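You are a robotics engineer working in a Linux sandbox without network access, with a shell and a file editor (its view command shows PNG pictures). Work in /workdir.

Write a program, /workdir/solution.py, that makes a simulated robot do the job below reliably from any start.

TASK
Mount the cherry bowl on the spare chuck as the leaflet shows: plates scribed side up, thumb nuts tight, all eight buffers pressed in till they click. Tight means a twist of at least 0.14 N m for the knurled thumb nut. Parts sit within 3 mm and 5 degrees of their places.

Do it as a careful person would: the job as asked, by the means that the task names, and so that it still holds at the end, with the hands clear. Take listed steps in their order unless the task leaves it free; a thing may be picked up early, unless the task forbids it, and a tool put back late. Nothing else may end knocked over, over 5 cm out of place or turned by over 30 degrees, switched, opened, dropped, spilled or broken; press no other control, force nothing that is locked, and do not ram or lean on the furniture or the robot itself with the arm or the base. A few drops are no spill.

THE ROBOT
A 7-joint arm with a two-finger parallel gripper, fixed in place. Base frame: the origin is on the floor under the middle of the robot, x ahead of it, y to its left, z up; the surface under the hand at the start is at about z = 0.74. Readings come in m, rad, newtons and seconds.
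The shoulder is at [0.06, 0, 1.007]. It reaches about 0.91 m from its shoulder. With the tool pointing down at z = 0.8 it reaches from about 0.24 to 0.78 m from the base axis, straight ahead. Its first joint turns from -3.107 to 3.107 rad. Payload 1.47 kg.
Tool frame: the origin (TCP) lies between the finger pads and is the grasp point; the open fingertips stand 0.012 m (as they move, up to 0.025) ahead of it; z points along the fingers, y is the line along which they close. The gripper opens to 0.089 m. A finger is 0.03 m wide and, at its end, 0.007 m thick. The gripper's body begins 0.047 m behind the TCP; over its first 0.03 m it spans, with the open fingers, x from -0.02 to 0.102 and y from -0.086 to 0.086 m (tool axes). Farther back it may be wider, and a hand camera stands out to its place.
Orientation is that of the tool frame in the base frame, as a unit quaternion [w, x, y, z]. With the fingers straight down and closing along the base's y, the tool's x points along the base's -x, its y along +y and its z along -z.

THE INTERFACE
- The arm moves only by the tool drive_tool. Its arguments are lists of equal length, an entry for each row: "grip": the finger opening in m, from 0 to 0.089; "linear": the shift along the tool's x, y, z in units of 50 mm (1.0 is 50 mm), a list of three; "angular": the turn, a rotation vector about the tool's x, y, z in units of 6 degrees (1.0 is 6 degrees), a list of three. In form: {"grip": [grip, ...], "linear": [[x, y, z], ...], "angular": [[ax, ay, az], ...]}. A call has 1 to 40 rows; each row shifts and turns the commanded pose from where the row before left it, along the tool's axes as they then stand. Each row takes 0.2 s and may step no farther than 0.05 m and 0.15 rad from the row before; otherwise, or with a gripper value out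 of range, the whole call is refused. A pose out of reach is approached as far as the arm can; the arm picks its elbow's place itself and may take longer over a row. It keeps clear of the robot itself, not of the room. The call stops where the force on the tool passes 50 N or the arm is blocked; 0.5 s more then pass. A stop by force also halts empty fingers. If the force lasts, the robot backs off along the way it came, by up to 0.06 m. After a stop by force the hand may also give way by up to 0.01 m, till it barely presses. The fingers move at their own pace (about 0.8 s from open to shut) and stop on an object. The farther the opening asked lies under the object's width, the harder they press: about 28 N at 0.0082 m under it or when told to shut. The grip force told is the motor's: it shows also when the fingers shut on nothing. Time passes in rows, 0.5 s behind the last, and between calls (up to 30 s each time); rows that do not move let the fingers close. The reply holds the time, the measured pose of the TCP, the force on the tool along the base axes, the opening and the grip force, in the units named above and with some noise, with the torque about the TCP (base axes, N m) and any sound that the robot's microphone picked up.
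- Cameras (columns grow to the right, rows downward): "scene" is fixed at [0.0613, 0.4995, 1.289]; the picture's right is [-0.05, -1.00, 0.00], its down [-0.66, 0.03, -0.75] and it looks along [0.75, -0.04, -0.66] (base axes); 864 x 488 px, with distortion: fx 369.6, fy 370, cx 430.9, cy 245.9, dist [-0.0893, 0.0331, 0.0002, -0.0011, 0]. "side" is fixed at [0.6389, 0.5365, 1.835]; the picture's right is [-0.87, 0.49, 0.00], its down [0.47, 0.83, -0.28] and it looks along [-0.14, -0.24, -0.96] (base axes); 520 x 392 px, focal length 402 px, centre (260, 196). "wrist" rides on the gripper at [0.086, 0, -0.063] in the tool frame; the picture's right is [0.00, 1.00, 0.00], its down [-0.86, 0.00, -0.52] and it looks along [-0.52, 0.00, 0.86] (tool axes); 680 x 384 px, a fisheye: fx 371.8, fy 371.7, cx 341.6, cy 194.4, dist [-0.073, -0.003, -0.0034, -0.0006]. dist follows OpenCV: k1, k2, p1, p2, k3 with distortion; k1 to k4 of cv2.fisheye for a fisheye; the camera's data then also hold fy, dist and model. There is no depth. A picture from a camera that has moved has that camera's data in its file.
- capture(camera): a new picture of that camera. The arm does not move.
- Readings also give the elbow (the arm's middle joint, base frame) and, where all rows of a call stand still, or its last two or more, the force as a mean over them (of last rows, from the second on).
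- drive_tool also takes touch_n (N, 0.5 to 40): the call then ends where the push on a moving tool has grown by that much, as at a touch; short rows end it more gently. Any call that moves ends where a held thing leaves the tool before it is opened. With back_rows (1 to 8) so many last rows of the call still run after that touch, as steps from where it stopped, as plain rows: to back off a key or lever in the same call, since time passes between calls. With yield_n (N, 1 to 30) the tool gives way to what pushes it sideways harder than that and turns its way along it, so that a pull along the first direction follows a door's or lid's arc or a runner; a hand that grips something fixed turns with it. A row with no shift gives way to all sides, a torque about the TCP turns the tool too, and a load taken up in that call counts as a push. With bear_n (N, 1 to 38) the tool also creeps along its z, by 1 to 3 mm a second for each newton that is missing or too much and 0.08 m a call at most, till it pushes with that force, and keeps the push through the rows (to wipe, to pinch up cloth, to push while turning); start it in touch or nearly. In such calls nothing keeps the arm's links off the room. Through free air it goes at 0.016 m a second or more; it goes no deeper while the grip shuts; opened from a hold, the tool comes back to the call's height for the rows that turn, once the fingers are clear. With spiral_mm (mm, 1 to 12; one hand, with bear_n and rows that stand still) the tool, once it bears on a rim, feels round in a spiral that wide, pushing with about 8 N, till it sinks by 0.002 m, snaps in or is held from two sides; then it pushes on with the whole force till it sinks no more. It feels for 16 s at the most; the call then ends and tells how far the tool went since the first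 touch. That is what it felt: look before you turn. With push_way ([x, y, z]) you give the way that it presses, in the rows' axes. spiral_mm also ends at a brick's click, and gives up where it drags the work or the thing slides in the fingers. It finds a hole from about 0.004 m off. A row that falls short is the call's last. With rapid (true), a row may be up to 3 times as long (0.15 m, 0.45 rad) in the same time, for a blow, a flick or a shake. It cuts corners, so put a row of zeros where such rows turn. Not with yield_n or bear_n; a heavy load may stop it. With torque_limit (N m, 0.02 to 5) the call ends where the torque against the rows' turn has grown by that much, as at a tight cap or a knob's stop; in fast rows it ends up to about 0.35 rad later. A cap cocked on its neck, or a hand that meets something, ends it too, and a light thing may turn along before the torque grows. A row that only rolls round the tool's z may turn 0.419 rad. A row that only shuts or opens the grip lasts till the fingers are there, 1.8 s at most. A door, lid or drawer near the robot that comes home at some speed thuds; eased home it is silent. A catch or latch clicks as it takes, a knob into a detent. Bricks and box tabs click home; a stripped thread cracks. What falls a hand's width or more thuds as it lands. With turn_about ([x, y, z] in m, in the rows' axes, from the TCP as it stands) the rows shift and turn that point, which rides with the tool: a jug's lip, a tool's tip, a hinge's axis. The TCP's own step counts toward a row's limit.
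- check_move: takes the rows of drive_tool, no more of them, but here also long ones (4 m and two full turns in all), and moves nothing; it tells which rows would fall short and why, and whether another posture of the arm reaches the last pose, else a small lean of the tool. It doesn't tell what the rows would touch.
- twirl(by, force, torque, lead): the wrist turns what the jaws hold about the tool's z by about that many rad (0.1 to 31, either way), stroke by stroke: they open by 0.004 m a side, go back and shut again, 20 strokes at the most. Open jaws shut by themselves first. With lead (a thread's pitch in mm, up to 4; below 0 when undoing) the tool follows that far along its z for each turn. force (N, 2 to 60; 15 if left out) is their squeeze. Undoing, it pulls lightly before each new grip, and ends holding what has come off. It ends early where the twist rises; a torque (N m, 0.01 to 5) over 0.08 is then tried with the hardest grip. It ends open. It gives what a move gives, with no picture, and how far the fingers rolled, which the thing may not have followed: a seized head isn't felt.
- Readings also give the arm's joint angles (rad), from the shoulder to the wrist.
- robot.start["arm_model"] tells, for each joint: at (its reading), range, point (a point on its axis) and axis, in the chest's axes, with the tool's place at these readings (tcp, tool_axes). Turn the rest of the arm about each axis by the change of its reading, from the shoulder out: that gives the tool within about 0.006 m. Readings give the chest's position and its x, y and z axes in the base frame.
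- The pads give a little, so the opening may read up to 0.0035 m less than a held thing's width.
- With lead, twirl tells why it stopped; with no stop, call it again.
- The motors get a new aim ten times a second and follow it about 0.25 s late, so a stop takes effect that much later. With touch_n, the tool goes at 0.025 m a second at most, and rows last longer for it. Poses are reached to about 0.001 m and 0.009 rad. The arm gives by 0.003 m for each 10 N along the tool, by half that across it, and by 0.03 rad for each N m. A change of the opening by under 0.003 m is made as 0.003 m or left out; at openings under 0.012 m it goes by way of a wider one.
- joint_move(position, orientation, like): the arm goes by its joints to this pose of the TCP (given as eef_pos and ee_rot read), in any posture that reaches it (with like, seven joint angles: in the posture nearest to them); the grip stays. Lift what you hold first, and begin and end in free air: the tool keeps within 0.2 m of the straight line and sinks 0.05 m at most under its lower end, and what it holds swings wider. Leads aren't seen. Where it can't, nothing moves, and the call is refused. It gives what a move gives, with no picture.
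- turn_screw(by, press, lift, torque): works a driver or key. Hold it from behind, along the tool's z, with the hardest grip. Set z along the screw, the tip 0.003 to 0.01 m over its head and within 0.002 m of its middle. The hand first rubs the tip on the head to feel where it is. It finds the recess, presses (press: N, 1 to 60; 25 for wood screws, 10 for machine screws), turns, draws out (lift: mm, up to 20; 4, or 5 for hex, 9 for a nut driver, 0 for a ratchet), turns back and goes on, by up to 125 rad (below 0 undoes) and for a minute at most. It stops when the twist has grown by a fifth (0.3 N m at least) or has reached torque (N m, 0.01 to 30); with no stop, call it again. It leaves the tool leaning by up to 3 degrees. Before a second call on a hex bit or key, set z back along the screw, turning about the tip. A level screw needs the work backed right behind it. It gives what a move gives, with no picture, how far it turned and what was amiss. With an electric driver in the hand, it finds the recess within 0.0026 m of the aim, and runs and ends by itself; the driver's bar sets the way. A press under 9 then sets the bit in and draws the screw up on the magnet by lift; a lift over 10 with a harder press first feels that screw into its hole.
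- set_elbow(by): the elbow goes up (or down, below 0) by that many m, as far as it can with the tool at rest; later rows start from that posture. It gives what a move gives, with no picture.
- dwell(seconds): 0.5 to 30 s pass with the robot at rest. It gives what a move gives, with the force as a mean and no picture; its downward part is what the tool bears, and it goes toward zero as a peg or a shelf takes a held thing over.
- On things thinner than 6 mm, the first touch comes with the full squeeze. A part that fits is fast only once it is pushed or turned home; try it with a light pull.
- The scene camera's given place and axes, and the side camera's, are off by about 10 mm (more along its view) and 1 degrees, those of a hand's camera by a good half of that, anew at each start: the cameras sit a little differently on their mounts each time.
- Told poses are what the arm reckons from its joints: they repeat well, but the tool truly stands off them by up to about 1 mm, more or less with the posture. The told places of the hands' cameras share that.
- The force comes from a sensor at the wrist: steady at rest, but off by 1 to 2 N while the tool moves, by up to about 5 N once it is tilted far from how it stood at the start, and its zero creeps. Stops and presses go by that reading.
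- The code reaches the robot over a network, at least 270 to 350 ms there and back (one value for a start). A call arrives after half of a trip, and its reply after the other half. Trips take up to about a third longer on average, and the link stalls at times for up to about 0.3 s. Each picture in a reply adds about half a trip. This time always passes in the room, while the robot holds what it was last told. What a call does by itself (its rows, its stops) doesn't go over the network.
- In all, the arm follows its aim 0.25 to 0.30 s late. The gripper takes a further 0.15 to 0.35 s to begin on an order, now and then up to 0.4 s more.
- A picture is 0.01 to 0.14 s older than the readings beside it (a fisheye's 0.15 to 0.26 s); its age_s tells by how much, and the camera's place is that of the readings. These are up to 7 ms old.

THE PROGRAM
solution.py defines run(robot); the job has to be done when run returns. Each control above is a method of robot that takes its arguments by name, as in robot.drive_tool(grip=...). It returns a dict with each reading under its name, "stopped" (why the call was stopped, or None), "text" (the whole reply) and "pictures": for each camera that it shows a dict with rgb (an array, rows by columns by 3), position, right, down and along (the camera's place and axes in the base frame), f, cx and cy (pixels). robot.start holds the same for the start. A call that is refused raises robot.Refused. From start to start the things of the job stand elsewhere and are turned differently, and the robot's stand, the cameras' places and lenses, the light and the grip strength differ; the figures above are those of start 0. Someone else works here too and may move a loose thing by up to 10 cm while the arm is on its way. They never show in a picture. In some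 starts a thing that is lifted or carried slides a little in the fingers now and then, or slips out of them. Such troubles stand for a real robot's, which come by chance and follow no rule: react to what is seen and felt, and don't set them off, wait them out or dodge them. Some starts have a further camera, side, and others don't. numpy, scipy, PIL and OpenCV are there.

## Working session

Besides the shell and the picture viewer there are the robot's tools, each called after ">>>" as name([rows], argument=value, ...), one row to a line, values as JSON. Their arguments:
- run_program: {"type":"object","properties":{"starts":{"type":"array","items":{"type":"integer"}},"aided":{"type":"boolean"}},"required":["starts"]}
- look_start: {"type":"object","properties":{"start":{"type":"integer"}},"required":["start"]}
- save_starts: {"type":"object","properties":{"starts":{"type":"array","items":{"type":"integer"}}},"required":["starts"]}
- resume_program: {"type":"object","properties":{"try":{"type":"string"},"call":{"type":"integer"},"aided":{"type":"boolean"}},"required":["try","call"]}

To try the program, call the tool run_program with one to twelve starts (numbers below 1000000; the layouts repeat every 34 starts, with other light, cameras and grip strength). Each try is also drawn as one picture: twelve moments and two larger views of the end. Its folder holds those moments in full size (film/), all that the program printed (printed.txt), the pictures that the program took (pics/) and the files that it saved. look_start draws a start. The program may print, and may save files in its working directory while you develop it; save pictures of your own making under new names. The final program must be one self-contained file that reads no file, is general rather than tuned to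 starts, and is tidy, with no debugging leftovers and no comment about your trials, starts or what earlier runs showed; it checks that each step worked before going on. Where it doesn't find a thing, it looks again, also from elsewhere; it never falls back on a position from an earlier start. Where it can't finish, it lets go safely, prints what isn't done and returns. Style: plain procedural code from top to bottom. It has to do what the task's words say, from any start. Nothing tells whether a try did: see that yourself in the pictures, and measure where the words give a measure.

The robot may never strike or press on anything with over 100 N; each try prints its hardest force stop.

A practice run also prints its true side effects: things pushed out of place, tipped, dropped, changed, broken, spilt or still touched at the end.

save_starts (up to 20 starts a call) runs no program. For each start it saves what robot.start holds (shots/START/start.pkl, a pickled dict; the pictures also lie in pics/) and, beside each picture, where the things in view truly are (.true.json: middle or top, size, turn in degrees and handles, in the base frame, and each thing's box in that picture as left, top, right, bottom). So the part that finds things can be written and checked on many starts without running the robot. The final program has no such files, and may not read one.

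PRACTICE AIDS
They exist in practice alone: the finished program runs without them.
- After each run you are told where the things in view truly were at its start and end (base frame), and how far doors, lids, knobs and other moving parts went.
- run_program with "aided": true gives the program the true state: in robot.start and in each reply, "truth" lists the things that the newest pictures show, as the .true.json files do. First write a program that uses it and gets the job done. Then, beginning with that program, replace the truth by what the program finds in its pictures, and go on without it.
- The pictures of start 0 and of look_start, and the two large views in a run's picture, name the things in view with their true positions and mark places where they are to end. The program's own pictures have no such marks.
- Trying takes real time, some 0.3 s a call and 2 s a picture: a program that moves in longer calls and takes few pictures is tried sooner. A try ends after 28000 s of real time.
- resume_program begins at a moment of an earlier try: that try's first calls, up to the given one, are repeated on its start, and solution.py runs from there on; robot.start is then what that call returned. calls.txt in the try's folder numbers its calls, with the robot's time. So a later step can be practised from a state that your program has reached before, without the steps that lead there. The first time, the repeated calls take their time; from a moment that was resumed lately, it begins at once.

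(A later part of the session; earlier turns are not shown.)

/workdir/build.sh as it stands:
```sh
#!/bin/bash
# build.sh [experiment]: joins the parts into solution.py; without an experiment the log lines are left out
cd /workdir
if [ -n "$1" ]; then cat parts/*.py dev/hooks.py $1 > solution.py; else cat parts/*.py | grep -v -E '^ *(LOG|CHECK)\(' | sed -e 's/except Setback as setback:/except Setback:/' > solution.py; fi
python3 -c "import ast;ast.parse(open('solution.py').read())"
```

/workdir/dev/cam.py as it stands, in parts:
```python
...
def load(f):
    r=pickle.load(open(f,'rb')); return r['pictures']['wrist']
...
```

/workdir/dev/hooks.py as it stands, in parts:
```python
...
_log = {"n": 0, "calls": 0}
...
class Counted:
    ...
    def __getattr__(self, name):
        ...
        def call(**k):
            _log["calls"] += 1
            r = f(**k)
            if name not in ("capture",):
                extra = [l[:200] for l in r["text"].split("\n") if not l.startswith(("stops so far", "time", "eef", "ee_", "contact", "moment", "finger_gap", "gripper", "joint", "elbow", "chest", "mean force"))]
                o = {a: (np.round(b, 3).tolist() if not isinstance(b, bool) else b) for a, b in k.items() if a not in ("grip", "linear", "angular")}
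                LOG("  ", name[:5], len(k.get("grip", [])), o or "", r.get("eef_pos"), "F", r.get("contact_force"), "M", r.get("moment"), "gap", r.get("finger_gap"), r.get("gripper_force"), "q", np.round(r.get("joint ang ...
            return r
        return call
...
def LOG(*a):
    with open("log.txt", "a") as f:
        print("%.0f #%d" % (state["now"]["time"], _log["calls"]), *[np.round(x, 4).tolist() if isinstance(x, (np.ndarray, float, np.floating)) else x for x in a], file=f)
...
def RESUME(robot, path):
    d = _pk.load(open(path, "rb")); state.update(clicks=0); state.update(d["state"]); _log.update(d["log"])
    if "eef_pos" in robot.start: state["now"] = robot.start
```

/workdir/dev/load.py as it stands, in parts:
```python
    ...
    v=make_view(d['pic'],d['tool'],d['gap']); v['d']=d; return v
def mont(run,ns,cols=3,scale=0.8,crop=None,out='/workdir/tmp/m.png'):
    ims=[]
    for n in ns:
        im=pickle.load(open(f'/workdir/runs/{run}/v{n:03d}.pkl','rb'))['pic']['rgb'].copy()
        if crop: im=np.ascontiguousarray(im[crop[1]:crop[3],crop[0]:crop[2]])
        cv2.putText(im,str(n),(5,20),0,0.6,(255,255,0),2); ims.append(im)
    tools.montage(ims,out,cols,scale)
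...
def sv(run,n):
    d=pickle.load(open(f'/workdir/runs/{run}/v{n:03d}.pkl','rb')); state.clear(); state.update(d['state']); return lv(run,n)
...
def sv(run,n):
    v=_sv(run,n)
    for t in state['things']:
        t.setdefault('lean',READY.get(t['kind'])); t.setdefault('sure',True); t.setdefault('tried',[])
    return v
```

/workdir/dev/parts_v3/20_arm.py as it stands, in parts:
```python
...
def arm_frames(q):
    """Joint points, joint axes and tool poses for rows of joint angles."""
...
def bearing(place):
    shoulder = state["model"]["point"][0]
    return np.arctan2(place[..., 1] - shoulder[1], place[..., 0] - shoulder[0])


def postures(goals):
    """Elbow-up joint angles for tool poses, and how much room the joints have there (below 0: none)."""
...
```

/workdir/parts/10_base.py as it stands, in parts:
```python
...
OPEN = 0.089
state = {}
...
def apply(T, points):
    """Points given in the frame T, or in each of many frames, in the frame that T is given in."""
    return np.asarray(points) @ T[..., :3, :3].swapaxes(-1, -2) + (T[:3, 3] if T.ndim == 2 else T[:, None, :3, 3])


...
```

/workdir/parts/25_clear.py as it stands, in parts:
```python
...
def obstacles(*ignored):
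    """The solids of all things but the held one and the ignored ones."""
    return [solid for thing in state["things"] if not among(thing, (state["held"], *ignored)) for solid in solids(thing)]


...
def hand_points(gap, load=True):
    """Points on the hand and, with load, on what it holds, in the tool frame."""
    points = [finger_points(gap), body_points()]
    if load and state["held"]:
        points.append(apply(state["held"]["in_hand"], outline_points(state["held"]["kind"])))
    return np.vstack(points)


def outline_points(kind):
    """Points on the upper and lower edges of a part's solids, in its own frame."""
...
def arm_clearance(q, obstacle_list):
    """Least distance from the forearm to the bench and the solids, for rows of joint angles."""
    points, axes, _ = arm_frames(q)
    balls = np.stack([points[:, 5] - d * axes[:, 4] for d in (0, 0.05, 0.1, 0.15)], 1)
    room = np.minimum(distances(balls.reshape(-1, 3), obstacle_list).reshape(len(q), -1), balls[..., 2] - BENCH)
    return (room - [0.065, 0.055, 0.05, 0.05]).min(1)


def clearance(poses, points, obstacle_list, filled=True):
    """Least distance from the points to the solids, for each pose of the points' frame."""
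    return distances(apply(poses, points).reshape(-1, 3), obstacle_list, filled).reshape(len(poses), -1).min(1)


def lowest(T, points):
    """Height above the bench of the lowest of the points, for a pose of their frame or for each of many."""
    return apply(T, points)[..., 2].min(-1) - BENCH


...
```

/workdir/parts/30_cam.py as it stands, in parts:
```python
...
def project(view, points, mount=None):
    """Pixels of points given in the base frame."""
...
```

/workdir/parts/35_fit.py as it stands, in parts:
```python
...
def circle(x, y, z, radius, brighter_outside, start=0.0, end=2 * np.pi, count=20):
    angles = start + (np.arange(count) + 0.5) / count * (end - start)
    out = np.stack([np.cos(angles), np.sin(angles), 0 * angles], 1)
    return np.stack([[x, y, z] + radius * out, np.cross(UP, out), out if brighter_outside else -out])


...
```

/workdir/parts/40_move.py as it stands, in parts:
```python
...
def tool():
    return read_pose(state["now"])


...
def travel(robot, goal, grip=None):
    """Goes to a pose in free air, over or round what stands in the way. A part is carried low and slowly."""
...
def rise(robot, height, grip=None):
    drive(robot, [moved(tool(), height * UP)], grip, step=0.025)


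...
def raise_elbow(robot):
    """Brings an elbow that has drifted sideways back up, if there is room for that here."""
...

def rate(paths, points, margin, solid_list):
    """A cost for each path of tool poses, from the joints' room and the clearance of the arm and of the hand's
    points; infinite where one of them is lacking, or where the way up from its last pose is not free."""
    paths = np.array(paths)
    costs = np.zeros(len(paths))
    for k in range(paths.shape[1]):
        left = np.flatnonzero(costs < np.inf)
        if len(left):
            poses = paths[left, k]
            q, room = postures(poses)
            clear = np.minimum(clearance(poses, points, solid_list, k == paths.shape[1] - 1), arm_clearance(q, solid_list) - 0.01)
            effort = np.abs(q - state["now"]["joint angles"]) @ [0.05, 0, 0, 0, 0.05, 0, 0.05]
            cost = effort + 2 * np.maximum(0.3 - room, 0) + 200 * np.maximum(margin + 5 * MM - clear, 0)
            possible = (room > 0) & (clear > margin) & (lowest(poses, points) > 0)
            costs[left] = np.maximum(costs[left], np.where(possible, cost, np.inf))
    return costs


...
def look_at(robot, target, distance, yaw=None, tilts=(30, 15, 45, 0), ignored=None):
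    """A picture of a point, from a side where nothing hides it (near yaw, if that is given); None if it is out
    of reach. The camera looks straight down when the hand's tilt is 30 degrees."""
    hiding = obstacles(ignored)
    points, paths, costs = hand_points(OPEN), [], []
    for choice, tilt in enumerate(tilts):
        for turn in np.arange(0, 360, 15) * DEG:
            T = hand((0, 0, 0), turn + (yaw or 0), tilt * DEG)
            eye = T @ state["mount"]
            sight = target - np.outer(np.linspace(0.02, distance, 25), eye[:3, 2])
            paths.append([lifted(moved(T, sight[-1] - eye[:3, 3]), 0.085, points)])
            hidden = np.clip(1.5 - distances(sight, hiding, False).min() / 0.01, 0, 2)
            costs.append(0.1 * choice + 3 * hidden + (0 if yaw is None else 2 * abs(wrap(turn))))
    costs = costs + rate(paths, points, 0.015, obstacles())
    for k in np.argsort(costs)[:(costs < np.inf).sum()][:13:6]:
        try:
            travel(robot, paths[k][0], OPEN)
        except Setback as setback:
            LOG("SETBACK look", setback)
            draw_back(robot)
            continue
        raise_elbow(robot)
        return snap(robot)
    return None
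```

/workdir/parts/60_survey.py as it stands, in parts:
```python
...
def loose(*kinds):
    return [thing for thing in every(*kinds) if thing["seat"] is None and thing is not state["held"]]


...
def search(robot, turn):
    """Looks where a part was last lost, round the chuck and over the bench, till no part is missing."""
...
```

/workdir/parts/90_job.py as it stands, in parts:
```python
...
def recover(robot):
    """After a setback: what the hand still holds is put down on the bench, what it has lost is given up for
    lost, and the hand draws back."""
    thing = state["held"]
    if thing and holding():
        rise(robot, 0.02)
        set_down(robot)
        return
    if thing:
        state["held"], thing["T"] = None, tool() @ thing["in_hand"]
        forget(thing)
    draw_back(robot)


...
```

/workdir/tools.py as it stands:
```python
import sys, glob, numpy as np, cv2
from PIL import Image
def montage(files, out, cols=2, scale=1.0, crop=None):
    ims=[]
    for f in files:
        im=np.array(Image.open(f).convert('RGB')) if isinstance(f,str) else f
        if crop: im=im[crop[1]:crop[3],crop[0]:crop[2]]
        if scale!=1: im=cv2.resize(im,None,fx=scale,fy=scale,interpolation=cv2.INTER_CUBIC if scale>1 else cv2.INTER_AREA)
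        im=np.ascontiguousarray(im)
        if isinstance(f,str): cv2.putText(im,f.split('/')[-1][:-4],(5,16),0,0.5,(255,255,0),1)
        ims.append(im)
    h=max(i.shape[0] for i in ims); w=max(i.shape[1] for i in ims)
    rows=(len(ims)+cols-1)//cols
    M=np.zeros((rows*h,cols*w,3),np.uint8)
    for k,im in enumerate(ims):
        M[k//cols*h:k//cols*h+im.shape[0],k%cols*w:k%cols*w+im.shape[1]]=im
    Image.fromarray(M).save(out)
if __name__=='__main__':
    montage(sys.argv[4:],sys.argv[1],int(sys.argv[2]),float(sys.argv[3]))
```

```bash
cd /workdir && N=7 ./S 027 | cut -c1-130; grep -E "PART|NOTE|NO WAY|SETB|LOCATE" runs/027_start54/log.txt | cut -d' ' -f2- | head -24 | cut -c1-110
```

```text
027_start34 2234 #597 {'direct': 21, 'aside': 10, 'spiral': 4} The bowl is mounted.
      #110 v34 grip plate [0.1, -0.1, 5.5, -0.3, 0.1, 4.9, 0.7]
      #430 v94 the buffer is not on its seat
      #555 v118 the plug would not go in
027_start35 2106 #532 {'direct': 20, 'aside': 8, 'spiral': 0} The bowl is mounted.
      #216 v56 the fingers met something on their way to the buffer
      #231 v62 the fingers met something on their way to the buffer
      #324 v80 the buffer is not where it was
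027_start36 2348 #616 {'direct': 21, 'aside': 11, 'spiral': 1} The bowl is mounted.
      #91 v29 the plate slipped out of the fingers
      #274 v70 the buffer slipped out of the fingers
      #308 v79 the buffer slipped out of the fingers
      #489 v114 the buffer slipped out of the fingers
027_start41 1946 #504 {'direct': 18, 'aside': 8, 'spiral': 0} The bowl is mounted.
      #41 v18 the nut is not where it was
027_start43 2040 #531 {'direct': 18, 'aside': 10, 'spiral': 1} The bowl is mounted.
027_start44 2141 #563 {'direct': 18, 'aside': 9, 'spiral': 0} The bowl is mounted.
      #460 v111 the buffer did not come free
027_start45 2090 #548 {'direct': 20, 'aside': 9, 'spiral': 0} The bowl is mounted.
      #40 v18 the nut is not where it was
      #186 v52 the nut is not where it was
      #376 v95 the buffer slipped out of the fingers
027_start46 2159 #570 {'direct': 21, 'aside': 5, 'spiral': 4} The bowl is mounted.
      #131 v43 the plate slipped out of the fingers
      #203 v62 the plate slipped out of the fingers
      #432 v109 the buffer slipped out of the fingers
027_start47 2263 #620 {'direct': 19, 'aside': 10, 'spiral': 0} The bowl is mounted.
      #178 v65 the plate is not where it was
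027_start50 2025 #554 {'direct': 18, 'aside': 9, 'spiral': 0} The bowl is mounted.
      #235 v58 ['out of reach, approached as far as the arm can: row 6 (row 6: joint 1 at its end (1 is a
      #235 v58 look the arm did not get to its goal (out of reach)
      #236 v58 ['out of reach, approached as far as the arm can: row 1 (row 1: joint 1 at its end (1 is a
      #237 v58 ['out of reach, approached as far as the arm can: row 2 (row 2: joint 1 at its end (1 is a
      #237 v58 look the arm did not get to its goal (out of reach)
      #238 v58 ['out of reach, approached as far as the arm can: row 1 (row 1: joint 1 at its end (1 is a
      #239 v58 ['out of reach, approached as far as the arm can: row 2 (row 2: joint 1 at its end (1 is a
      ... 64 more
027_start51 2050 #557 {'direct': 18, 'aside': 11, 'spiral': 1} The bowl is mounted.
027_start54 561 #206 {'direct': 3, 'aside': 31, 'spiral': 0} Not done: bowl, 1 of 1.
      #40 v18 the buffer is not where it was
      #55 v24 the buffer is not where it was
      #78 v29 grip plate [-1.7, 0.2, 4.8, -0.7, 0.4, -2.0, 0.7]
      #120 v39 NO WAY buffer
      #134 v42 NO WAY None
      #157 v49 NO WAY None
      #159 v50 NO WAY None
      ... 24 more
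#38 PART buffer [0.3187, 0.3286, 0.749] 90 aside
#40 SETBACK the buffer is not where it was
#50 LOCATE buffer 0.5473 90 [0.3187, 0.3283, 0.749] 90.0
#53 PART buffer [0.3188, 0.3285, 0.749] 90 aside
#55 SETBACK the buffer is not where it was
#58 PART buffer [0.4628, 0.3224, 0.749] 90 aside
#70 PART plate [0.2222, 0.3302, 0.746] 0 direct
#86 PART plate [0.1424, 0.4832, 0.746] 0 direct
#102 PART plate [0.1077, 0.6276, 0.746] 0 direct
#120 PART plate [0.3048, 0.4701, 0.746] 0 aside
#120 NO WAY buffer
#134 PART plate [0.305, 0.4699, 0.746] 0 aside
#134 NO WAY None
#142 LOCATE buffer 0.5713 90 [0.3188, 0.3284, 0.749] 90.0
#145 PART buffer [0.3189, 0.3285, 0.749] 90 aside
#157 PART plate [0.3049, 0.47, 0.746] 0 aside
#157 NO WAY None
#159 PART plate [0.3048, 0.4702, 0.746] 0 aside
#159 NO WAY None
#161 PART plate [0.3049, 0.4702, 0.746] 0 aside
#161 NO WAY None
#163 PART plate [0.3048, 0.4702, 0.746] 0 aside
#163 NO WAY None
#165 PART plate [0.305, 0.4704, 0.746] 0 aside
```

```bash
cd /workdir && Q=1 W=400 ./LL 027_start50 224 236 | sed -e 's/F \[[^]]*\]//' -e 's/gap [0-9.]* [0-9.]*//' | cut -c1-190; echo ...; grep -n -E "out of reach" runs/027_start50/log.txt | awk '{print $2}' | tr '\n' ' ' | cut -c1-400; echo; Q=1 W=400 ./LL 027_start50 0 560 | grep -E " (drive|joint) " | sed -E 's/^[0-9]+ (#[0-9]+) ([a-z]+).* q (\[[^]]*\]).*/\1 \2 \3/' | awk 'NR%9==0' | sed -n '14,40p'
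```

```text
1185 #224 drive 9 {'touch_n': 4} [0.5753, 0.2573, 0.8459]   q [2.8, -1.3, -2.0, 1.1, -0.5, 1.7, 1.2] ["stopped in row 7 TOUCH]
1188 #224 touch [-0.0862, 0.1176, 1.5159]
1188 #225 drive 8 {'bear_n': 5, 'yield_n': 1.5} [0.5755, 0.2573, 0.8458]   q [2.8, -1.3, -1.9, 1.1, -0.5, 1.7, 1.2] 
1190 #225 bear [0.1138, 0.1176, 1.4159]
1190 #226 drive 1 [0.5755, 0.2572, 0.8458]   q [2.8, -1.3, -1.9, 1.1, -0.5, 1.7, 1.2] 
1192 #227 drive 5 [0.5748, 0.2576, 0.8875]   q [2.9, -1.2, -1.9, 1.0, -0.5, 1.7, 1.2] 
1194 #228 snap 57
1194 #228 seated buffer [-0.5601, 0.4912, 0.6952] [0.0954, 3.5599, 0.0] 0.9792
1194 #228 route 13 0.26
1194 #229 drive 17 [0.558, 0.2671, 0.8801]   q [2.7, -0.8, -2.0, 1.7, -0.8, 1.2, 1.8] 
1199 #230 drive 9 {'touch_n': 3} [0.5582, 0.2665, 0.8648]   q [2.7, -0.8, -2.0, 1.7, -0.8, 1.2, 1.8] ["stopped in row 8 TOUCH]
1202 #230 top [0.2811, -0.6291, 0.3414]
1202 #231 drive 8 {'bear_n': 15} [0.5587, 0.2671, 0.8645]   q [2.7, -0.8, -2.0, 1.7, -0.8, 1.2, 1.8] 
1204 #231 press 15 [0.7811, -0.0291, 0.0414] 0
1204 #232 drive 8 {'bear_n': 26} [0.5586, 0.2669, 0.8635]   q [2.7, -0.8, -2.0, 1.7, -0.8, 1.2, 1.8] ['heard: snap']
1207 #232 press 26 [0.6811, -0.2291, -0.9586] 1
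1207 #233 drive 4 [0.5583, 0.2662, 0.8935]   q [2.7, -0.8, -1.9, 1.7, -0.8, 1.2, 1.8] 
1208 #234 snap 58
1208 #234 seated buffer [-0.1581, 0.2955, -0.1452] [-0.0, -0.0, 0.0] 0.973
1208 #234 route 10 0.2
1208 #235 drive 14 [0.5468, 0.3594, 0.8702]   q [3.1, -1.3, -1.6, 1.4, -1.4, 1.8, 2.1] ['out of reach, approached as far as the arm can: row 6 (row 6: joint 1 at its end (1 is at the shoulde
1212 #235 SETBACK look the arm did not get to its goal (out of reach)
1212 #236 drive 4 [0.5475, 0.3587, 0.8749]   q [3.1, -1.2, -1.6, 1.4, -1.4, 1.8, 2.1] ['out of reach, approached as far as the arm can: row 1 (row 1: joint 1 at its end (1 is at the shoulder
1213 #236 route 5 0.1
...
#235 #235 #236 #237 #237 #238 #239 #239 #240 #241 #241 #242 #243 #243 #244 #245 #245 #246 #247 #247 #248 #253 #254 #254 #255 #256 #257 #257 #258 #259 #259 #260 #261 #261 #262 #263 #263 #264 #270 #272 #272 #273 #274 #274 #275 #276 #276 #277 #278 #278 #279 #284 #285 #285 #286 #287 #288 #288 #289 #290 #290 #291 #292 #292 #293 #294 #294 #295 #301 

#184 drive [0.7, 0.3, -0.1, 2.0, 0.1, 0.8, 1.8]
#199 drive [2.3, -0.7, -1.7, 2.5, -0.4, 0.8, -1.1]
#209 drive [2.6, -0.7, -1.8, 2.1, -0.8, 1.1, -0.3]
#222 drive [2.8, -1.2, -1.9, 1.1, -0.5, 1.7, 1.2]
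#232 drive [2.7, -0.8, -2.0, 1.7, -0.8, 1.2, 1.8]
#242 drive [3.1, -1.2, -1.6, 1.4, -1.4, 1.8, 2.1]
#253 drive [3.1, -1.4, -1.5, 1.4, -1.4, 1.6, -1.2]
#262 drive [3.1, -1.3, -1.6, 1.3, -1.3, 1.6, -1.4]
#273 drive [3.1, -1.3, -1.6, 1.3, -1.3, 1.6, 0.7]
#284 drive [3.1, -1.4, -1.6, 1.4, -1.4, 1.6, -1.3]
#293 drive [3.1, -1.3, -1.5, 1.3, -1.4, 1.7, -1.1]
#304 drive [2.6, -0.9, -1.7, 2.0, -1.3, 1.7, 2.7]
#315 drive [2.1, -0.4, -2.0, 2.3, -0.5, 0.8, 2.9]
#326 drive [-0.2, 0.5, 0.5, 1.9, 0.5, 1.1, 1.0]
#337 drive [0.3, 0.1, 0.4, 2.3, -0.5, 1.2, 2.6]
#348 drive [-0.0, 0.2, 0.1, 2.2, 0.3, 1.0, 0.6]
#359 drive [-0.1, -0.0, 0.4, 2.5, 1.4, 0.7, 0.9]
#370 drive [0.0, 0.1, 0.3, 2.4, -1.0, 0.5, 1.7]
#381 drive [-0.2, 0.3, 0.4, 2.1, -0.2, 0.8, 0.7]
#392 drive [0.6, 0.8, 0.6, 1.5, -1.0, 1.6, -0.6]
#403 drive [-0.0, 1.1, 0.5, 1.1, -0.4, 0.6, -0.1]
#414 drive [1.0, 1.2, -1.0, 1.4, 0.3, 1.5, 2.2]
#425 drive [0.9, 0.1, -0.6, 2.5, -0.0, 0.5, -2.0]
#435 drive [1.2, 0.1, -0.5, 2.3, 0.1, 0.8, -1.5]
#447 drive [0.3, 1.2, -0.3, 0.9, 0.3, 0.6, 0.2]
#458 drive [0.3, 0.6, -0.5, 2.1, 1.5, 1.3, -2.7]
#467 drive [1.2, 1.1, -0.8, 0.9, 0.2, 1.7, -1.0]
```

```bash
cd /workdir && Q=1 W=400 ./LL 027_start50 184 214 | grep -E "drive|joint|PART" | sed -e 's/F \[[^]]*\]//' -e 's/gap [0-9.]* [0-9.]*//' -e "s/{[^}]*}//" | cut -d' ' -f2- | cut -c1-100 | head -28; python3 - <<'EOF'
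exec(open('/workdir/dev/load.py').read())
import re
for d in sorted(glob.glob('runs/02[47]_*')):
    qs=np.array([eval(m) for m in re.findall(r' q (\[[^]]*\])',open(d+'/log.txt').read()) if ',' in m]); 
    print(d[9:],'q3 max %.1f  n>1.2: %d  q1 %.1f..%.1f'%(np.abs(qs[:,2]).max(),(np.abs(qs[:,2])>1.2).sum(),qs[:,0].min(),qs[:,0].max()),open(d+'/log.txt').read().count(' joint 0 '),end=' | ')
print()
for n in range(52,60):
    v=sv('027_start50',n); now=state['now']; solid_list,points=obstacles(),hand_points(OPEN)
    q=np.linspace(now["joint angles"], postures([tool()])[0][0], 15); poses=arm_frames(q)[2]
    print(n,q[0].round(1),q[-1].round(1),'low %.3f clear %.3f arm %.3f'%(lowest(poses,points).min(),clearance(poses, points, solid_list).min(), arm_clearance(q, solid_list).min()))
EOF
```

```text
#184 drive 8  [0.5175, 0.2674, 0.8525]   q [0.7, 0.3, -0.1, 2.0, 0.1, 0.8, 1.8] 
#188 drive 1 [0.5182, 0.2668, 0.8489]   q [0.8, 0.4, -0.3, 2.0, 0.2, 0.8, 0.9] 
#189 drive 4 [0.5182, 0.267, 0.8857]   q [0.9, 0.3, -0.4, 1.9, 0.1, 0.9, 0.9] 
#191 drive 16 [0.4094, 0.1592, 0.8459]   q [1.0, -0.1, -0.4, 2.6, -0.8, 0.8, 2.1] 
#192 PART buffer [0.4383, 0.1277, 0.749] 90 direct
#193 drive 34 [0.428, 0.116, 0.8095]   q [1.7, -0.8, -1.9, 3.0, -0.3, -0.5, -1.1] 
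#195 drive 4  [0.4284, 0.1158, 0.7686]   q [1.9, -1.0, -2.2, 2.9, -0.3, -0.6, -1.2] 
#196 drive 1 [0.4284, 0.1158, 0.7686]   q [1.9, -1.0, -2.2, 2.9, -0.3, -0.6, -1.2] 
#197 drive 2 [0.4284, 0.1158, 0.7686]   q [1.9, -1.0, -2.2, 2.9, -0.3, -0.6, -1.2] 
#198 drive 6  [0.4274, 0.1149, 0.7877]   q [1.8, -0.9, -2.1, 3.0, -0.3, -0.5, -1.2] 
#199 drive 21 [0.3204, 0.2459, 0.7973]   q [2.3, -0.7, -1.7, 2.5, -0.4, 0.8, -1.1] 
#200 drive 21 [0.4034, 0.3337, 0.8623]   q [3.0, -0.6, -1.9, 2.2, -1.3, 1.3, -0.8] 
#201 drive 4 [0.4037, 0.332, 0.8591]   q [3.0, -0.6, -1.9, 2.2, -1.3, 1.3, -0.8] 
#202 drive 9  [0.4042, 0.3324, 0.8522]   q [3.0, -0.6, -1.9, 2.2, -1.3, 1.3, -0.8] ["stopped in row 
#203 drive 8  [0.4049, 0.3333, 0.8453]   q [3.1, -0.6, -1.9, 2.2, -1.3, 1.3, -0.8] 
#204 drive 1 [0.4048, 0.3332, 0.8454]   q [3.1, -0.6, -1.9, 2.2, -1.3, 1.3, -0.7] 
#205 drive 5 [0.4045, 0.332, 0.8886]   q [3.0, -0.5, -1.8, 2.2, -1.2, 1.4, -0.8] 
#207 drive 17 [0.4205, 0.3234, 0.8809]   q [2.6, -0.7, -1.7, 2.1, -0.8, 1.1, -0.3] 
#208 drive 9  [0.4206, 0.324, 0.8647]   q [2.6, -0.7, -1.8, 2.1, -0.8, 1.1, -0.3] ["stopped in row 8
#209 drive 8  [0.4207, 0.3244, 0.8645]   q [2.6, -0.7, -1.8, 2.1, -0.8, 1.1, -0.3] 
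#210 drive 8  [0.4206, 0.3242, 0.8633]   q [2.6, -0.7, -1.8, 2.1, -0.8, 1.1, -0.3] ['heard: snap']
#211 drive 4 [0.4209, 0.3243, 0.8965]   q [2.6, -0.7, -1.7, 2.0, -0.7, 1.1, -0.3] 
#213 drive 26 [0.727, 0.2669, 0.8457]   q [2.9, -0.9, -2.2, 1.5, -1.3, 0.8, 1.2] 
start34 q3 max 0.4  n>1.2: 0  q1 -1.0..-0.2 1 | start38 q3 max 1.3  n>1.2: 1  q1 -1.0..1.9 16 | start42 q3 max 1.2  n>1.2: 0  q1 0.0..1.9 9 | start48 q3 max 1.3  n>1.2: 1  q1 -1.4..1.3 14 | start49 q3 max 1.1  n>1.2: 0  q1 -1.2..1.3 11 | start52 q3 max 1.0  n>1.2: 0  q1 -2.3..0.6 15 | start53 q3 max 1.0  n>1.2: 0  q1 -1.1..1.5 13 | start6 q3 max 2.0  n>1.2: 7  q1 -1.1..2.1 12 | start63 q3 max 1.3  n>1.2: 1  q1 -1.6..1.9 9 | start64 q3 max 1.1  n>1.2: 0  q1 -0.8..2.1 17 | start66 q3 max 1.1  n>1.2: 0  q1 -0.4..2.1 28 | start67 q3 max 1.0  n>1.2: 0  q1 -0.9..1.4 4 | start34 q3 max 2.5  n>1.2: 18  q1 -1.1..2.6 18 | start35 q3 max 1.0  n>1.2: 0  q1 -1.5..1.0 13 | start36 q3 max 1.2  n>1.2: 0  q1 -1.7..1.2 21 | start41 q3 max 1.1  n>1.2: 0  q1 -0.4..1.7 14 | start43 q3 max 1.2  n>1.2: 0  q1 -0.3..1.9 11 | start44 q3 max 2.3  n>1.2: 10  q1 -1.3..1.7 21 | start45 q3 max 1.1  n>1.2: 0  q1 -1.1..0.9 13 | start46 q3 max 1.9  n>1.2: 23  q1 -1.2..2.4 23 | start47 q3 max 2.3  n>1.2: 36  q1 -1.4..2.8 22 | start50 q3 max 2.2  n>1.2: 107  q1 -0.3..3.1 12 | start51 q3 max 1.0  n>1.2: 0  q1 -0.7..2.4 17 | start54 q3 max 0.8  n>1.2: 0  q1 0.3..2.1 8 | 
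52 [ 1.7 -0.8 -1.9  3.  -0.3 -0.5 -1.1] [ 0.1 -0.  -0.   2.8  2.1  0.7 -2.7] low 0.049 clear 0.004 arm 0.020
53 [ 3.  -0.5 -1.8  2.2 -1.2  1.4 -0.8] [ 1.   0.1  0.   2.2 -0.9  1.  -1. ] low 0.128 clear 0.050 arm 0.035
54 [ 2.6 -0.7 -1.7  2.  -0.7  1.1 -0.3] [ 0.7  0.1 -0.   2.1  0.   0.9 -0.8] low 0.144 clear 0.052 arm 0.035
55 [ 2.9 -0.9 -2.2  1.5 -1.3  0.8  1.2] [ 0.4  0.7 -0.   1.6 -0.5  0.4  0.8] low 0.087 clear 0.035 arm 0.035
56 [ 2.7 -1.2 -2.2  1.4 -1.8  0.1  0.7] [ 0.3  0.9  0.2  1.5  1.8  0.2 -2.1] low 0.048 clear 0.027 arm 0.035
57 [ 2.9 -1.2 -1.9  1.  -0.5  1.7  1.2] [0.3 0.9 0.  1.  0.5 1.7 0.8] low 0.127 clear 0.050 arm 0.035
58 [ 2.7 -0.8 -1.9  1.7 -0.8  1.2  1.8] [ 0.5  0.4 -0.   1.8 -0.   1.   1.3] low 0.141 clear 0.050 arm 0.035
59 [ 2.7 -1.5 -1.5  1.8 -1.6  1.3  0.5] [ 0.7  0.4  0.   1.9  0.2  0.4 -0.5] low 0.090 clear 0.019 arm 0.035
```

```bash
cd /workdir && python3 - <<'EOF'
import re,glob,numpy as np
for d in sorted(glob.glob('runs/02[47]_*')):
    L=open(d+'/log.txt').read().split('\n'); prev=None; part=''; flip=False
    for l in L:
        if ' PART ' in l: part=' '.join(l.split()[3:4]+l.split()[-1:])
        m=re.search(r' q (\[[^]]*,[^]]*\])',l)
        if not m: continue
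        q=eval(m.group(1)); pos=eval(re.search(r'(\[[^]\[]*\]) F',l).group(1)); n=l.split()[1]
        if abs(q[2])>1.35 and not flip:
            flip=True; print(d[9:],n,part,'r %.2f'%np.hypot(pos[0]-0.06,pos[1]),l.split()[3],prev,'->',q,end=' ')
        if flip and abs(q[2])<0.8: flip=False; print('back',n,l.split()[2])
        prev=q
EOF
sed -n '/^21[2-5] /p' runs/027_start50/calls.txt | cut -c1-200; grep -n -i refus runs/027_start50/calls.txt | head -3 | cut -c1-300
```

```text
start6 #92 plate direct r 0.39 21 [0.7, -0.3, -1.0, 2.9, -0.5, 0.5, 0.2] -> [1.3, -0.4, -1.4, 2.4, -0.5, 0.9, -1.3] back #101 joint
start34 #272 buffer direct r 0.44 23 [1.1, -0.3, -1.2, 2.7, 0.6, 0.3, -1.5] -> [2.3, -1.1, -2.2, 1.5, -0.2, 1.6, -2.3] back #293 joint
start44 #487 buffer direct r 0.37 21 [1.1, -0.6, -1.3, 2.6, -0.2, 0.8, 0.6] -> [1.1, -0.6, -2.0, 2.9, -0.9, -0.3, -0.5] back #501 drive
start46 #338 buffer direct r 0.31 23 [0.2, -0.4, -0.6, 2.7, 0.2, 1.1, -0.1] -> [0.5, -0.8, -1.6, 3.0, 0.2, 0.3, -1.9] back #366 drive
start47 #113  r 0.41 36 [-0.8, -0.5, -0.1, 2.7, 0.2, 1.0, -2.2] -> [-0.7, -0.5, 1.4, 2.4, 0.6, 1.0, 1.5] back #114 joint
start47 #240 plate direct r 0.34 19 [0.6, 0.6, -1.1, 1.9, 0.6, 1.1, 2.3] -> [2.1, 0.4, -1.7, 2.6, -0.1, 0.8, 2.0] back #260 joint
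start47 #505 buffer aside r 0.45 9 [1.0, 0.8, -1.3, 2.5, 0.1, 0.3, 1.5] -> [0.8, 0.7, -1.4, 2.3, 0.2, 0.7, 1.5] back #528 joint
start50 #193 buffer direct r 0.39 34 [1.0, -0.1, -0.4, 2.6, -0.8, 0.8, 2.1] -> [1.7, -0.8, -1.9, 3.0, -0.3, -0.5, -1.1] back #317 joint
212 1149.4 s capture
213 1157.0 s drive_tool
214 1157.7 s capture
215 1164.8 s drive_tool
```

```bash
cd /workdir && python3 - <<'EOF'
s=open('dev/hooks.py').read()
s=s.replace('''            _log["calls"] += 1
            r = f(**k)
''','''            try:
                r = f(**k)
            except self.Refused as e:
                LOG("NOTE refused", name, str(e)[:150]); raise
            _log["calls"] += 1
''')
open('dev/hooks.py','w').write(s)
EOF
cat > dev/e9.py <<'EOF'
def run(robot):
    robot = Counted(robot)
    RESUME(robot, "/workdir/runs/027_start50/c0234.pkl")
    def show(t): print(t, np.round(state["now"]["joint angles"], 2).tolist(), state["now"]["eef_pos"], state["now"]["elbow"], state["now"]["stopped"])
    show("at")
    raise_elbow(robot); show("raise")
    q = np.array([[bearing(tool()[:3, 3]), 0, 0, 1.9, 0, 1.2, 0]])
    q[0, 6] = postures([tool()])[0][0][6]
    travel(robot, arm_frames(q)[2][0]); show("home")
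    state["now"] = robot.set_elbow(by=0.2); show("elbow")
    now = state["now"]
    q = np.linspace(now["joint angles"], postures([tool()])[0][0], 15); P = arm_frames(q)[2]
    print("swing", np.ptp(P[:, :3, 3], axis=0).round(3))
    raise_elbow(robot); show("raise")
    print([l for l in open("log.txt") if "refused" in l])
EOF
./build.sh dev/e9.py; ls runs/027_start50/c02[0-3]*; sed -n '/^23[2-5] /p' runs/027_start50/calls.txt
```

```text
runs/027_start50/c0206.pkl
runs/027_start50/c0212.pkl
runs/027_start50/c0228.pkl
runs/027_start50/c0234.pkl
232 1208.3 s drive_tool
233 1208.7 s capture
234 1212.4 s drive_tool
235 1213.4 s drive_tool
```

>>> resume_program(try="027_start50", call=233)

```text
start 50: the program ran to its end; ended at 1217 s after 3 calls; force stops 0; side effects: none; picture: runs/028_start50/film.png
truly, at the start (base frame, m): quarter plate middle [0.298, 0.235, 0.746], turned 36.0 degrees; quarter plate middle [0.428, 0.419, 0.746], turned -120.0 degrees; quarter plate middle [0.177, 0.385, 0.746], turned 132.0 degrees; quarter plate middle [0.386, 0.698, 0.746], turned 5.0 degrees; padded support plug middle [0.396, 0.179, 0.775], turned -129.0 degrees; upturned cherry bowl middle [0.65, 0.005, 0.769], turned 143.0 degrees; knurled thumb nut middle [0.112, 0.464, 0.747], turned 61.0 degrees; knurled thumb nut middle [0.419, 0.552, 0.747], turned 42.0 degrees; knurled thumb nut middle [0.315, 0.5, 0.747], turned -110.0 degrees; knurled thumb nut middle [0.096, 0.408, 0.747], turned 135.0 degrees; rubber buffer middle [0.506, 0.137, 0.749], turned 92.0 degrees; rubber buffer middle [0.861, 0.114, 0.749], turned -5.0 degrees; rubber buffer middle [0.565, 0.099, 0.749], turned 169.0 degrees; rubber buffer middle [0.549, 0.411,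 0.749], turned 28.0 degrees; rubber buffer middle [0.38, 0.122, 0.749], turned 134.0 degrees; rubber buffer middle [0.775, 0.269, 0.749], turned -142.0 degrees
truly, at the end (base frame, m): quarter plate middle [0.453, 0.332, 0.812], turned 135.0 degrees; quarter plate middle [0.453, 0.258, 0.812], turned -135.0 degrees; quarter plate middle [0.526, 0.332, 0.812], turned 45.0 degrees; quarter plate middle [0.527, 0.259, 0.812], turned -45.0 degrees; padded support plug middle [0.396, 0.179, 0.775], turned -129.0 degrees; upturned cherry bowl middle [0.65, 0.005, 0.769], turned 143.0 degrees; knurled thumb nut middle [0.518, 0.267, 0.825], turned -5.0 degrees; knurled thumb nut middle [0.461, 0.323, 0.825], turned 21.0 degrees; knurled thumb nut middle [0.518, 0.323, 0.825], turned -147.0 degrees; knurled thumb nut middle [0.461, 0.267, 0.825], turned 69.0 degrees; rubber buffer middle [0.506, 0.137, 0.749], turned 92.0 degrees; rubber buffer middle [0.861, 0.114, 0.749], turned -5.0 degrees; rubber buffer middle [0.565, 0.099, 0.749], turned 169.0 degrees; rubber buffer middle [0.549, 0.411, 0.749], turned 28.0 degrees; rubber buffer middle [0.38, 0.122, 0.749], turned 134.0 degrees; rubber buffer middle [0.558, 0.267, 0.824], turned -30.0 degrees
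at [2.69, -0.77, -1.92, 1.72, -0.76, 1.21, 1.75] [0.5578, 0.2652, 0.8934] [0.277, -0.05, 1.205] None
raise [0.48, 0.38, 0.0, 1.77, 0.01, 0.99, 1.26] [0.5579, 0.2652, 0.8923] [0.199, 0.0729, 1.2599] None
home [0.48, 0.0, 0.01, 1.89, 0.0, 1.21, 1.26] [0.4905, 0.2294, 1.0201] [0.1069, 0.025, 1.3001] None
elbow [0.48, 0.0, 0.01, 1.89, 0.0, 1.21, 1.26] [0.4905, 0.2294, 1.0201] [0.1069, 0.025, 1.3001] None
swing [0. 0. 0.]
raise [0.48, 0.0, 0.01, 1.89, 0.0, 1.21, 1.26] [0.4905, 0.2294, 1.0201] [0.1069, 0.025, 1.3001] None
[]
```

```bash
cd /workdir && python3 - <<'EOF'
def sub(f,a,b,n=1):
    s=open(f).read(); assert s.count(a)>=1,(f,a); open(f,'w').write(s.replace(a,b) if n==0 else s.replace(a,b,n))
sub('parts/40_move.py','''def rate(paths''','''def unwind(robot):
    """Where the shoulder has turned far round, goes high up and turns it back there."""
    if abs(state["now"]["joint angles"][2]) > 1.2:
        q = [[bearing(tool()[:3, 3]), 0.1, 0, 1.9, 0, 1.1, postures([tool()])[0][0, 6]]]
        LOG("NOTE unwind")
        with suppress(Setback):
            travel(robot, arm_frames(np.array(q))[2][0])
        raise_elbow(robot)


def rate(paths''')
sub('parts/40_move.py','''    hiding = obstacles(ignored)
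''','''    unwind(robot)
    hiding = obstacles(ignored)
''')
sub('parts/90_job.py','''        rise(robot, 0.02)
        set_down''','''        rise(robot, 0.02)
        unwind(robot)
        set_down''')
EOF
python3 - <<'EOF'
exec(open('/workdir/dev/load.py').read())
ims=[]
for run,n in (('027_start54',17),('027_start54',18),('027_start54',49),('027_start35',55),('027_start35',56),('027_start44',111),('027_start34',93),('027_start34',94),('027_start34',118)):
    v=sv(run,n); im=v['rgb'].copy()
    for t in loose('buffer'):
        for u in project(v,apply(t['T'],outline_points('buffer')[::2])): cv2.circle(im,(int(u[0]),int(u[1])),0,(0,255,0),-1)
    cv2.putText(im,run[9:]+' %d'%n,(5,20),0,0.6,(255,255,0),2); ims.append(im[:,90:590])
tools.montage(ims,'tmp/m.png',3,0.95)
EOF
W=150 ./LL 027_start35 213 217 | grep -v route; W=150 ./LL 027_start44 453 460 | grep -v route;  W=150 ./LL 027_start34 422 430 | grep -v -E "route|snap"; W=150 ./LL 027_start54 39 40 | grep hover;  W=150 ./LL 027_start54 54 55 | grep hover
```

```text
1183 #213 snap 55
1183 #213 PART buffer [0.6589, -0.0189, 0.749] 90 direct
1183 #214 drive 18 [0.6632, -0.032, 0.8104] F [0.3, 0.1, 0.3] gap 0.032 0.0 
1191 #215 snap 56
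1191 #215 hover buffer 0.8025 0.7708
1191 #216 drive 4 {'touch_n': 4} [0.6648, -0.032, 0.777] F [0.3, 0.1, 0.3] gap 0.032 0.1 ["stopped in row 3 TOUCH]
1194 #216 SETBACK the fingers met something on their way to the buffer
1194 #217 drive 4 [0.6715, -0.0522, 0.8082] F [0.3, 0.2, 0.4] gap 0.032 0.2 
1845 #453 drive 17 [0.5398, -0.2789, 0.8069] F [0.8, 0.9, 0.1] gap 0.0444 0.1 
1852 #454 snap 111
1852 #454 hover buffer 0.6361 0.5417
1852 #455 drive 4 {'touch_n': 4} [0.5394, -0.2798, 0.7667] F [1.2, 0.7, -0.1] gap 0.0444 0.1 
1855 #456 drive 1 [0.5369, -0.2797, 0.7669] F [-3.7, 2.1, 1.8] gap 0.0232 27.8 
1857 #457 drive 2 [0.5369, -0.2797, 0.7669] F [-3.8, 2.1, 2.0] gap 0.0232 28.1 
1858 #458 drive 6 {'touch_n': 20} [0.537, -0.2789, 0.7695] F [-0.4, 0.6, -0.6] gap 0.0228 27.8 ["stopped in row 4 TOUCH]
1860 #459 drive 1 [0.5371, -0.279, 0.7695] F [0.8, 0.5, -0.1] gap 0.0436 0.0 
1862 #460 drive 6 [0.5368, -0.2786, 0.8141] F [1.1, 0.8, -0.5] gap 0.0436 0.0 
1864 #460 SETBACK the buffer did not come free
1715 #422 drive 6 {'touch_n': 20} [0.5559, -0.2025, 0.7894] F [1.3, -0.1, -2.4] gap 0.0176 28.2 
1717 #423 drive 22 [0.5368, 0.0469, 0.8025] F [1.0, -0.1, -2.5] gap 0.0176 27.8 
1726 #424 drive 21 [0.4499, 0.1976, 0.861] F [-0.1, -0.5, -2.0] gap 0.0176 28.3 
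1731 #425 drive 4 [0.4512, 0.1976, 0.8589] F [-0.1, 0.0, -1.9] gap 0.0176 28.0 
1733 #426 drive 9 {'touch_n': 4} [0.4508, 0.1981, 0.8519] F [-0.1, 0.1, -1.9] gap 0.0176 27.7 ["stopped in row 5 TOUCH]
1734 #426 touch [-0.4291, -0.1081, 8.912]
1734 #427 drive 8 {'bear_n': 5, 'yield_n': 1.5} [0.4515, 0.1984, 0.846] F [1.0, -0.5, 5.0] gap 0.0176 28.1 
1737 #427 bear [0.2709, 0.1919, 3.012]
1737 #428 drive 1 [0.4515, 0.1984, 0.846] F [-0.2, -0.1, -2.1] gap 0.0316 0.0 
1739 #429 drive 6 [0.4506, 0.1986, 0.8877] F [-0.4, 0.1, -2.3] gap 0.0316 0.2 
1741 #430 seated buffer [-0.1178, 0.073, 1.2245] [-0.887, 17.4758, 0.0] 0.4375
1741 #430 SETBACK the buffer is not on its seat
121 #40 hover buffer 0.0 0.0
169 #55 hover buffer 0.9689 0.2083
```

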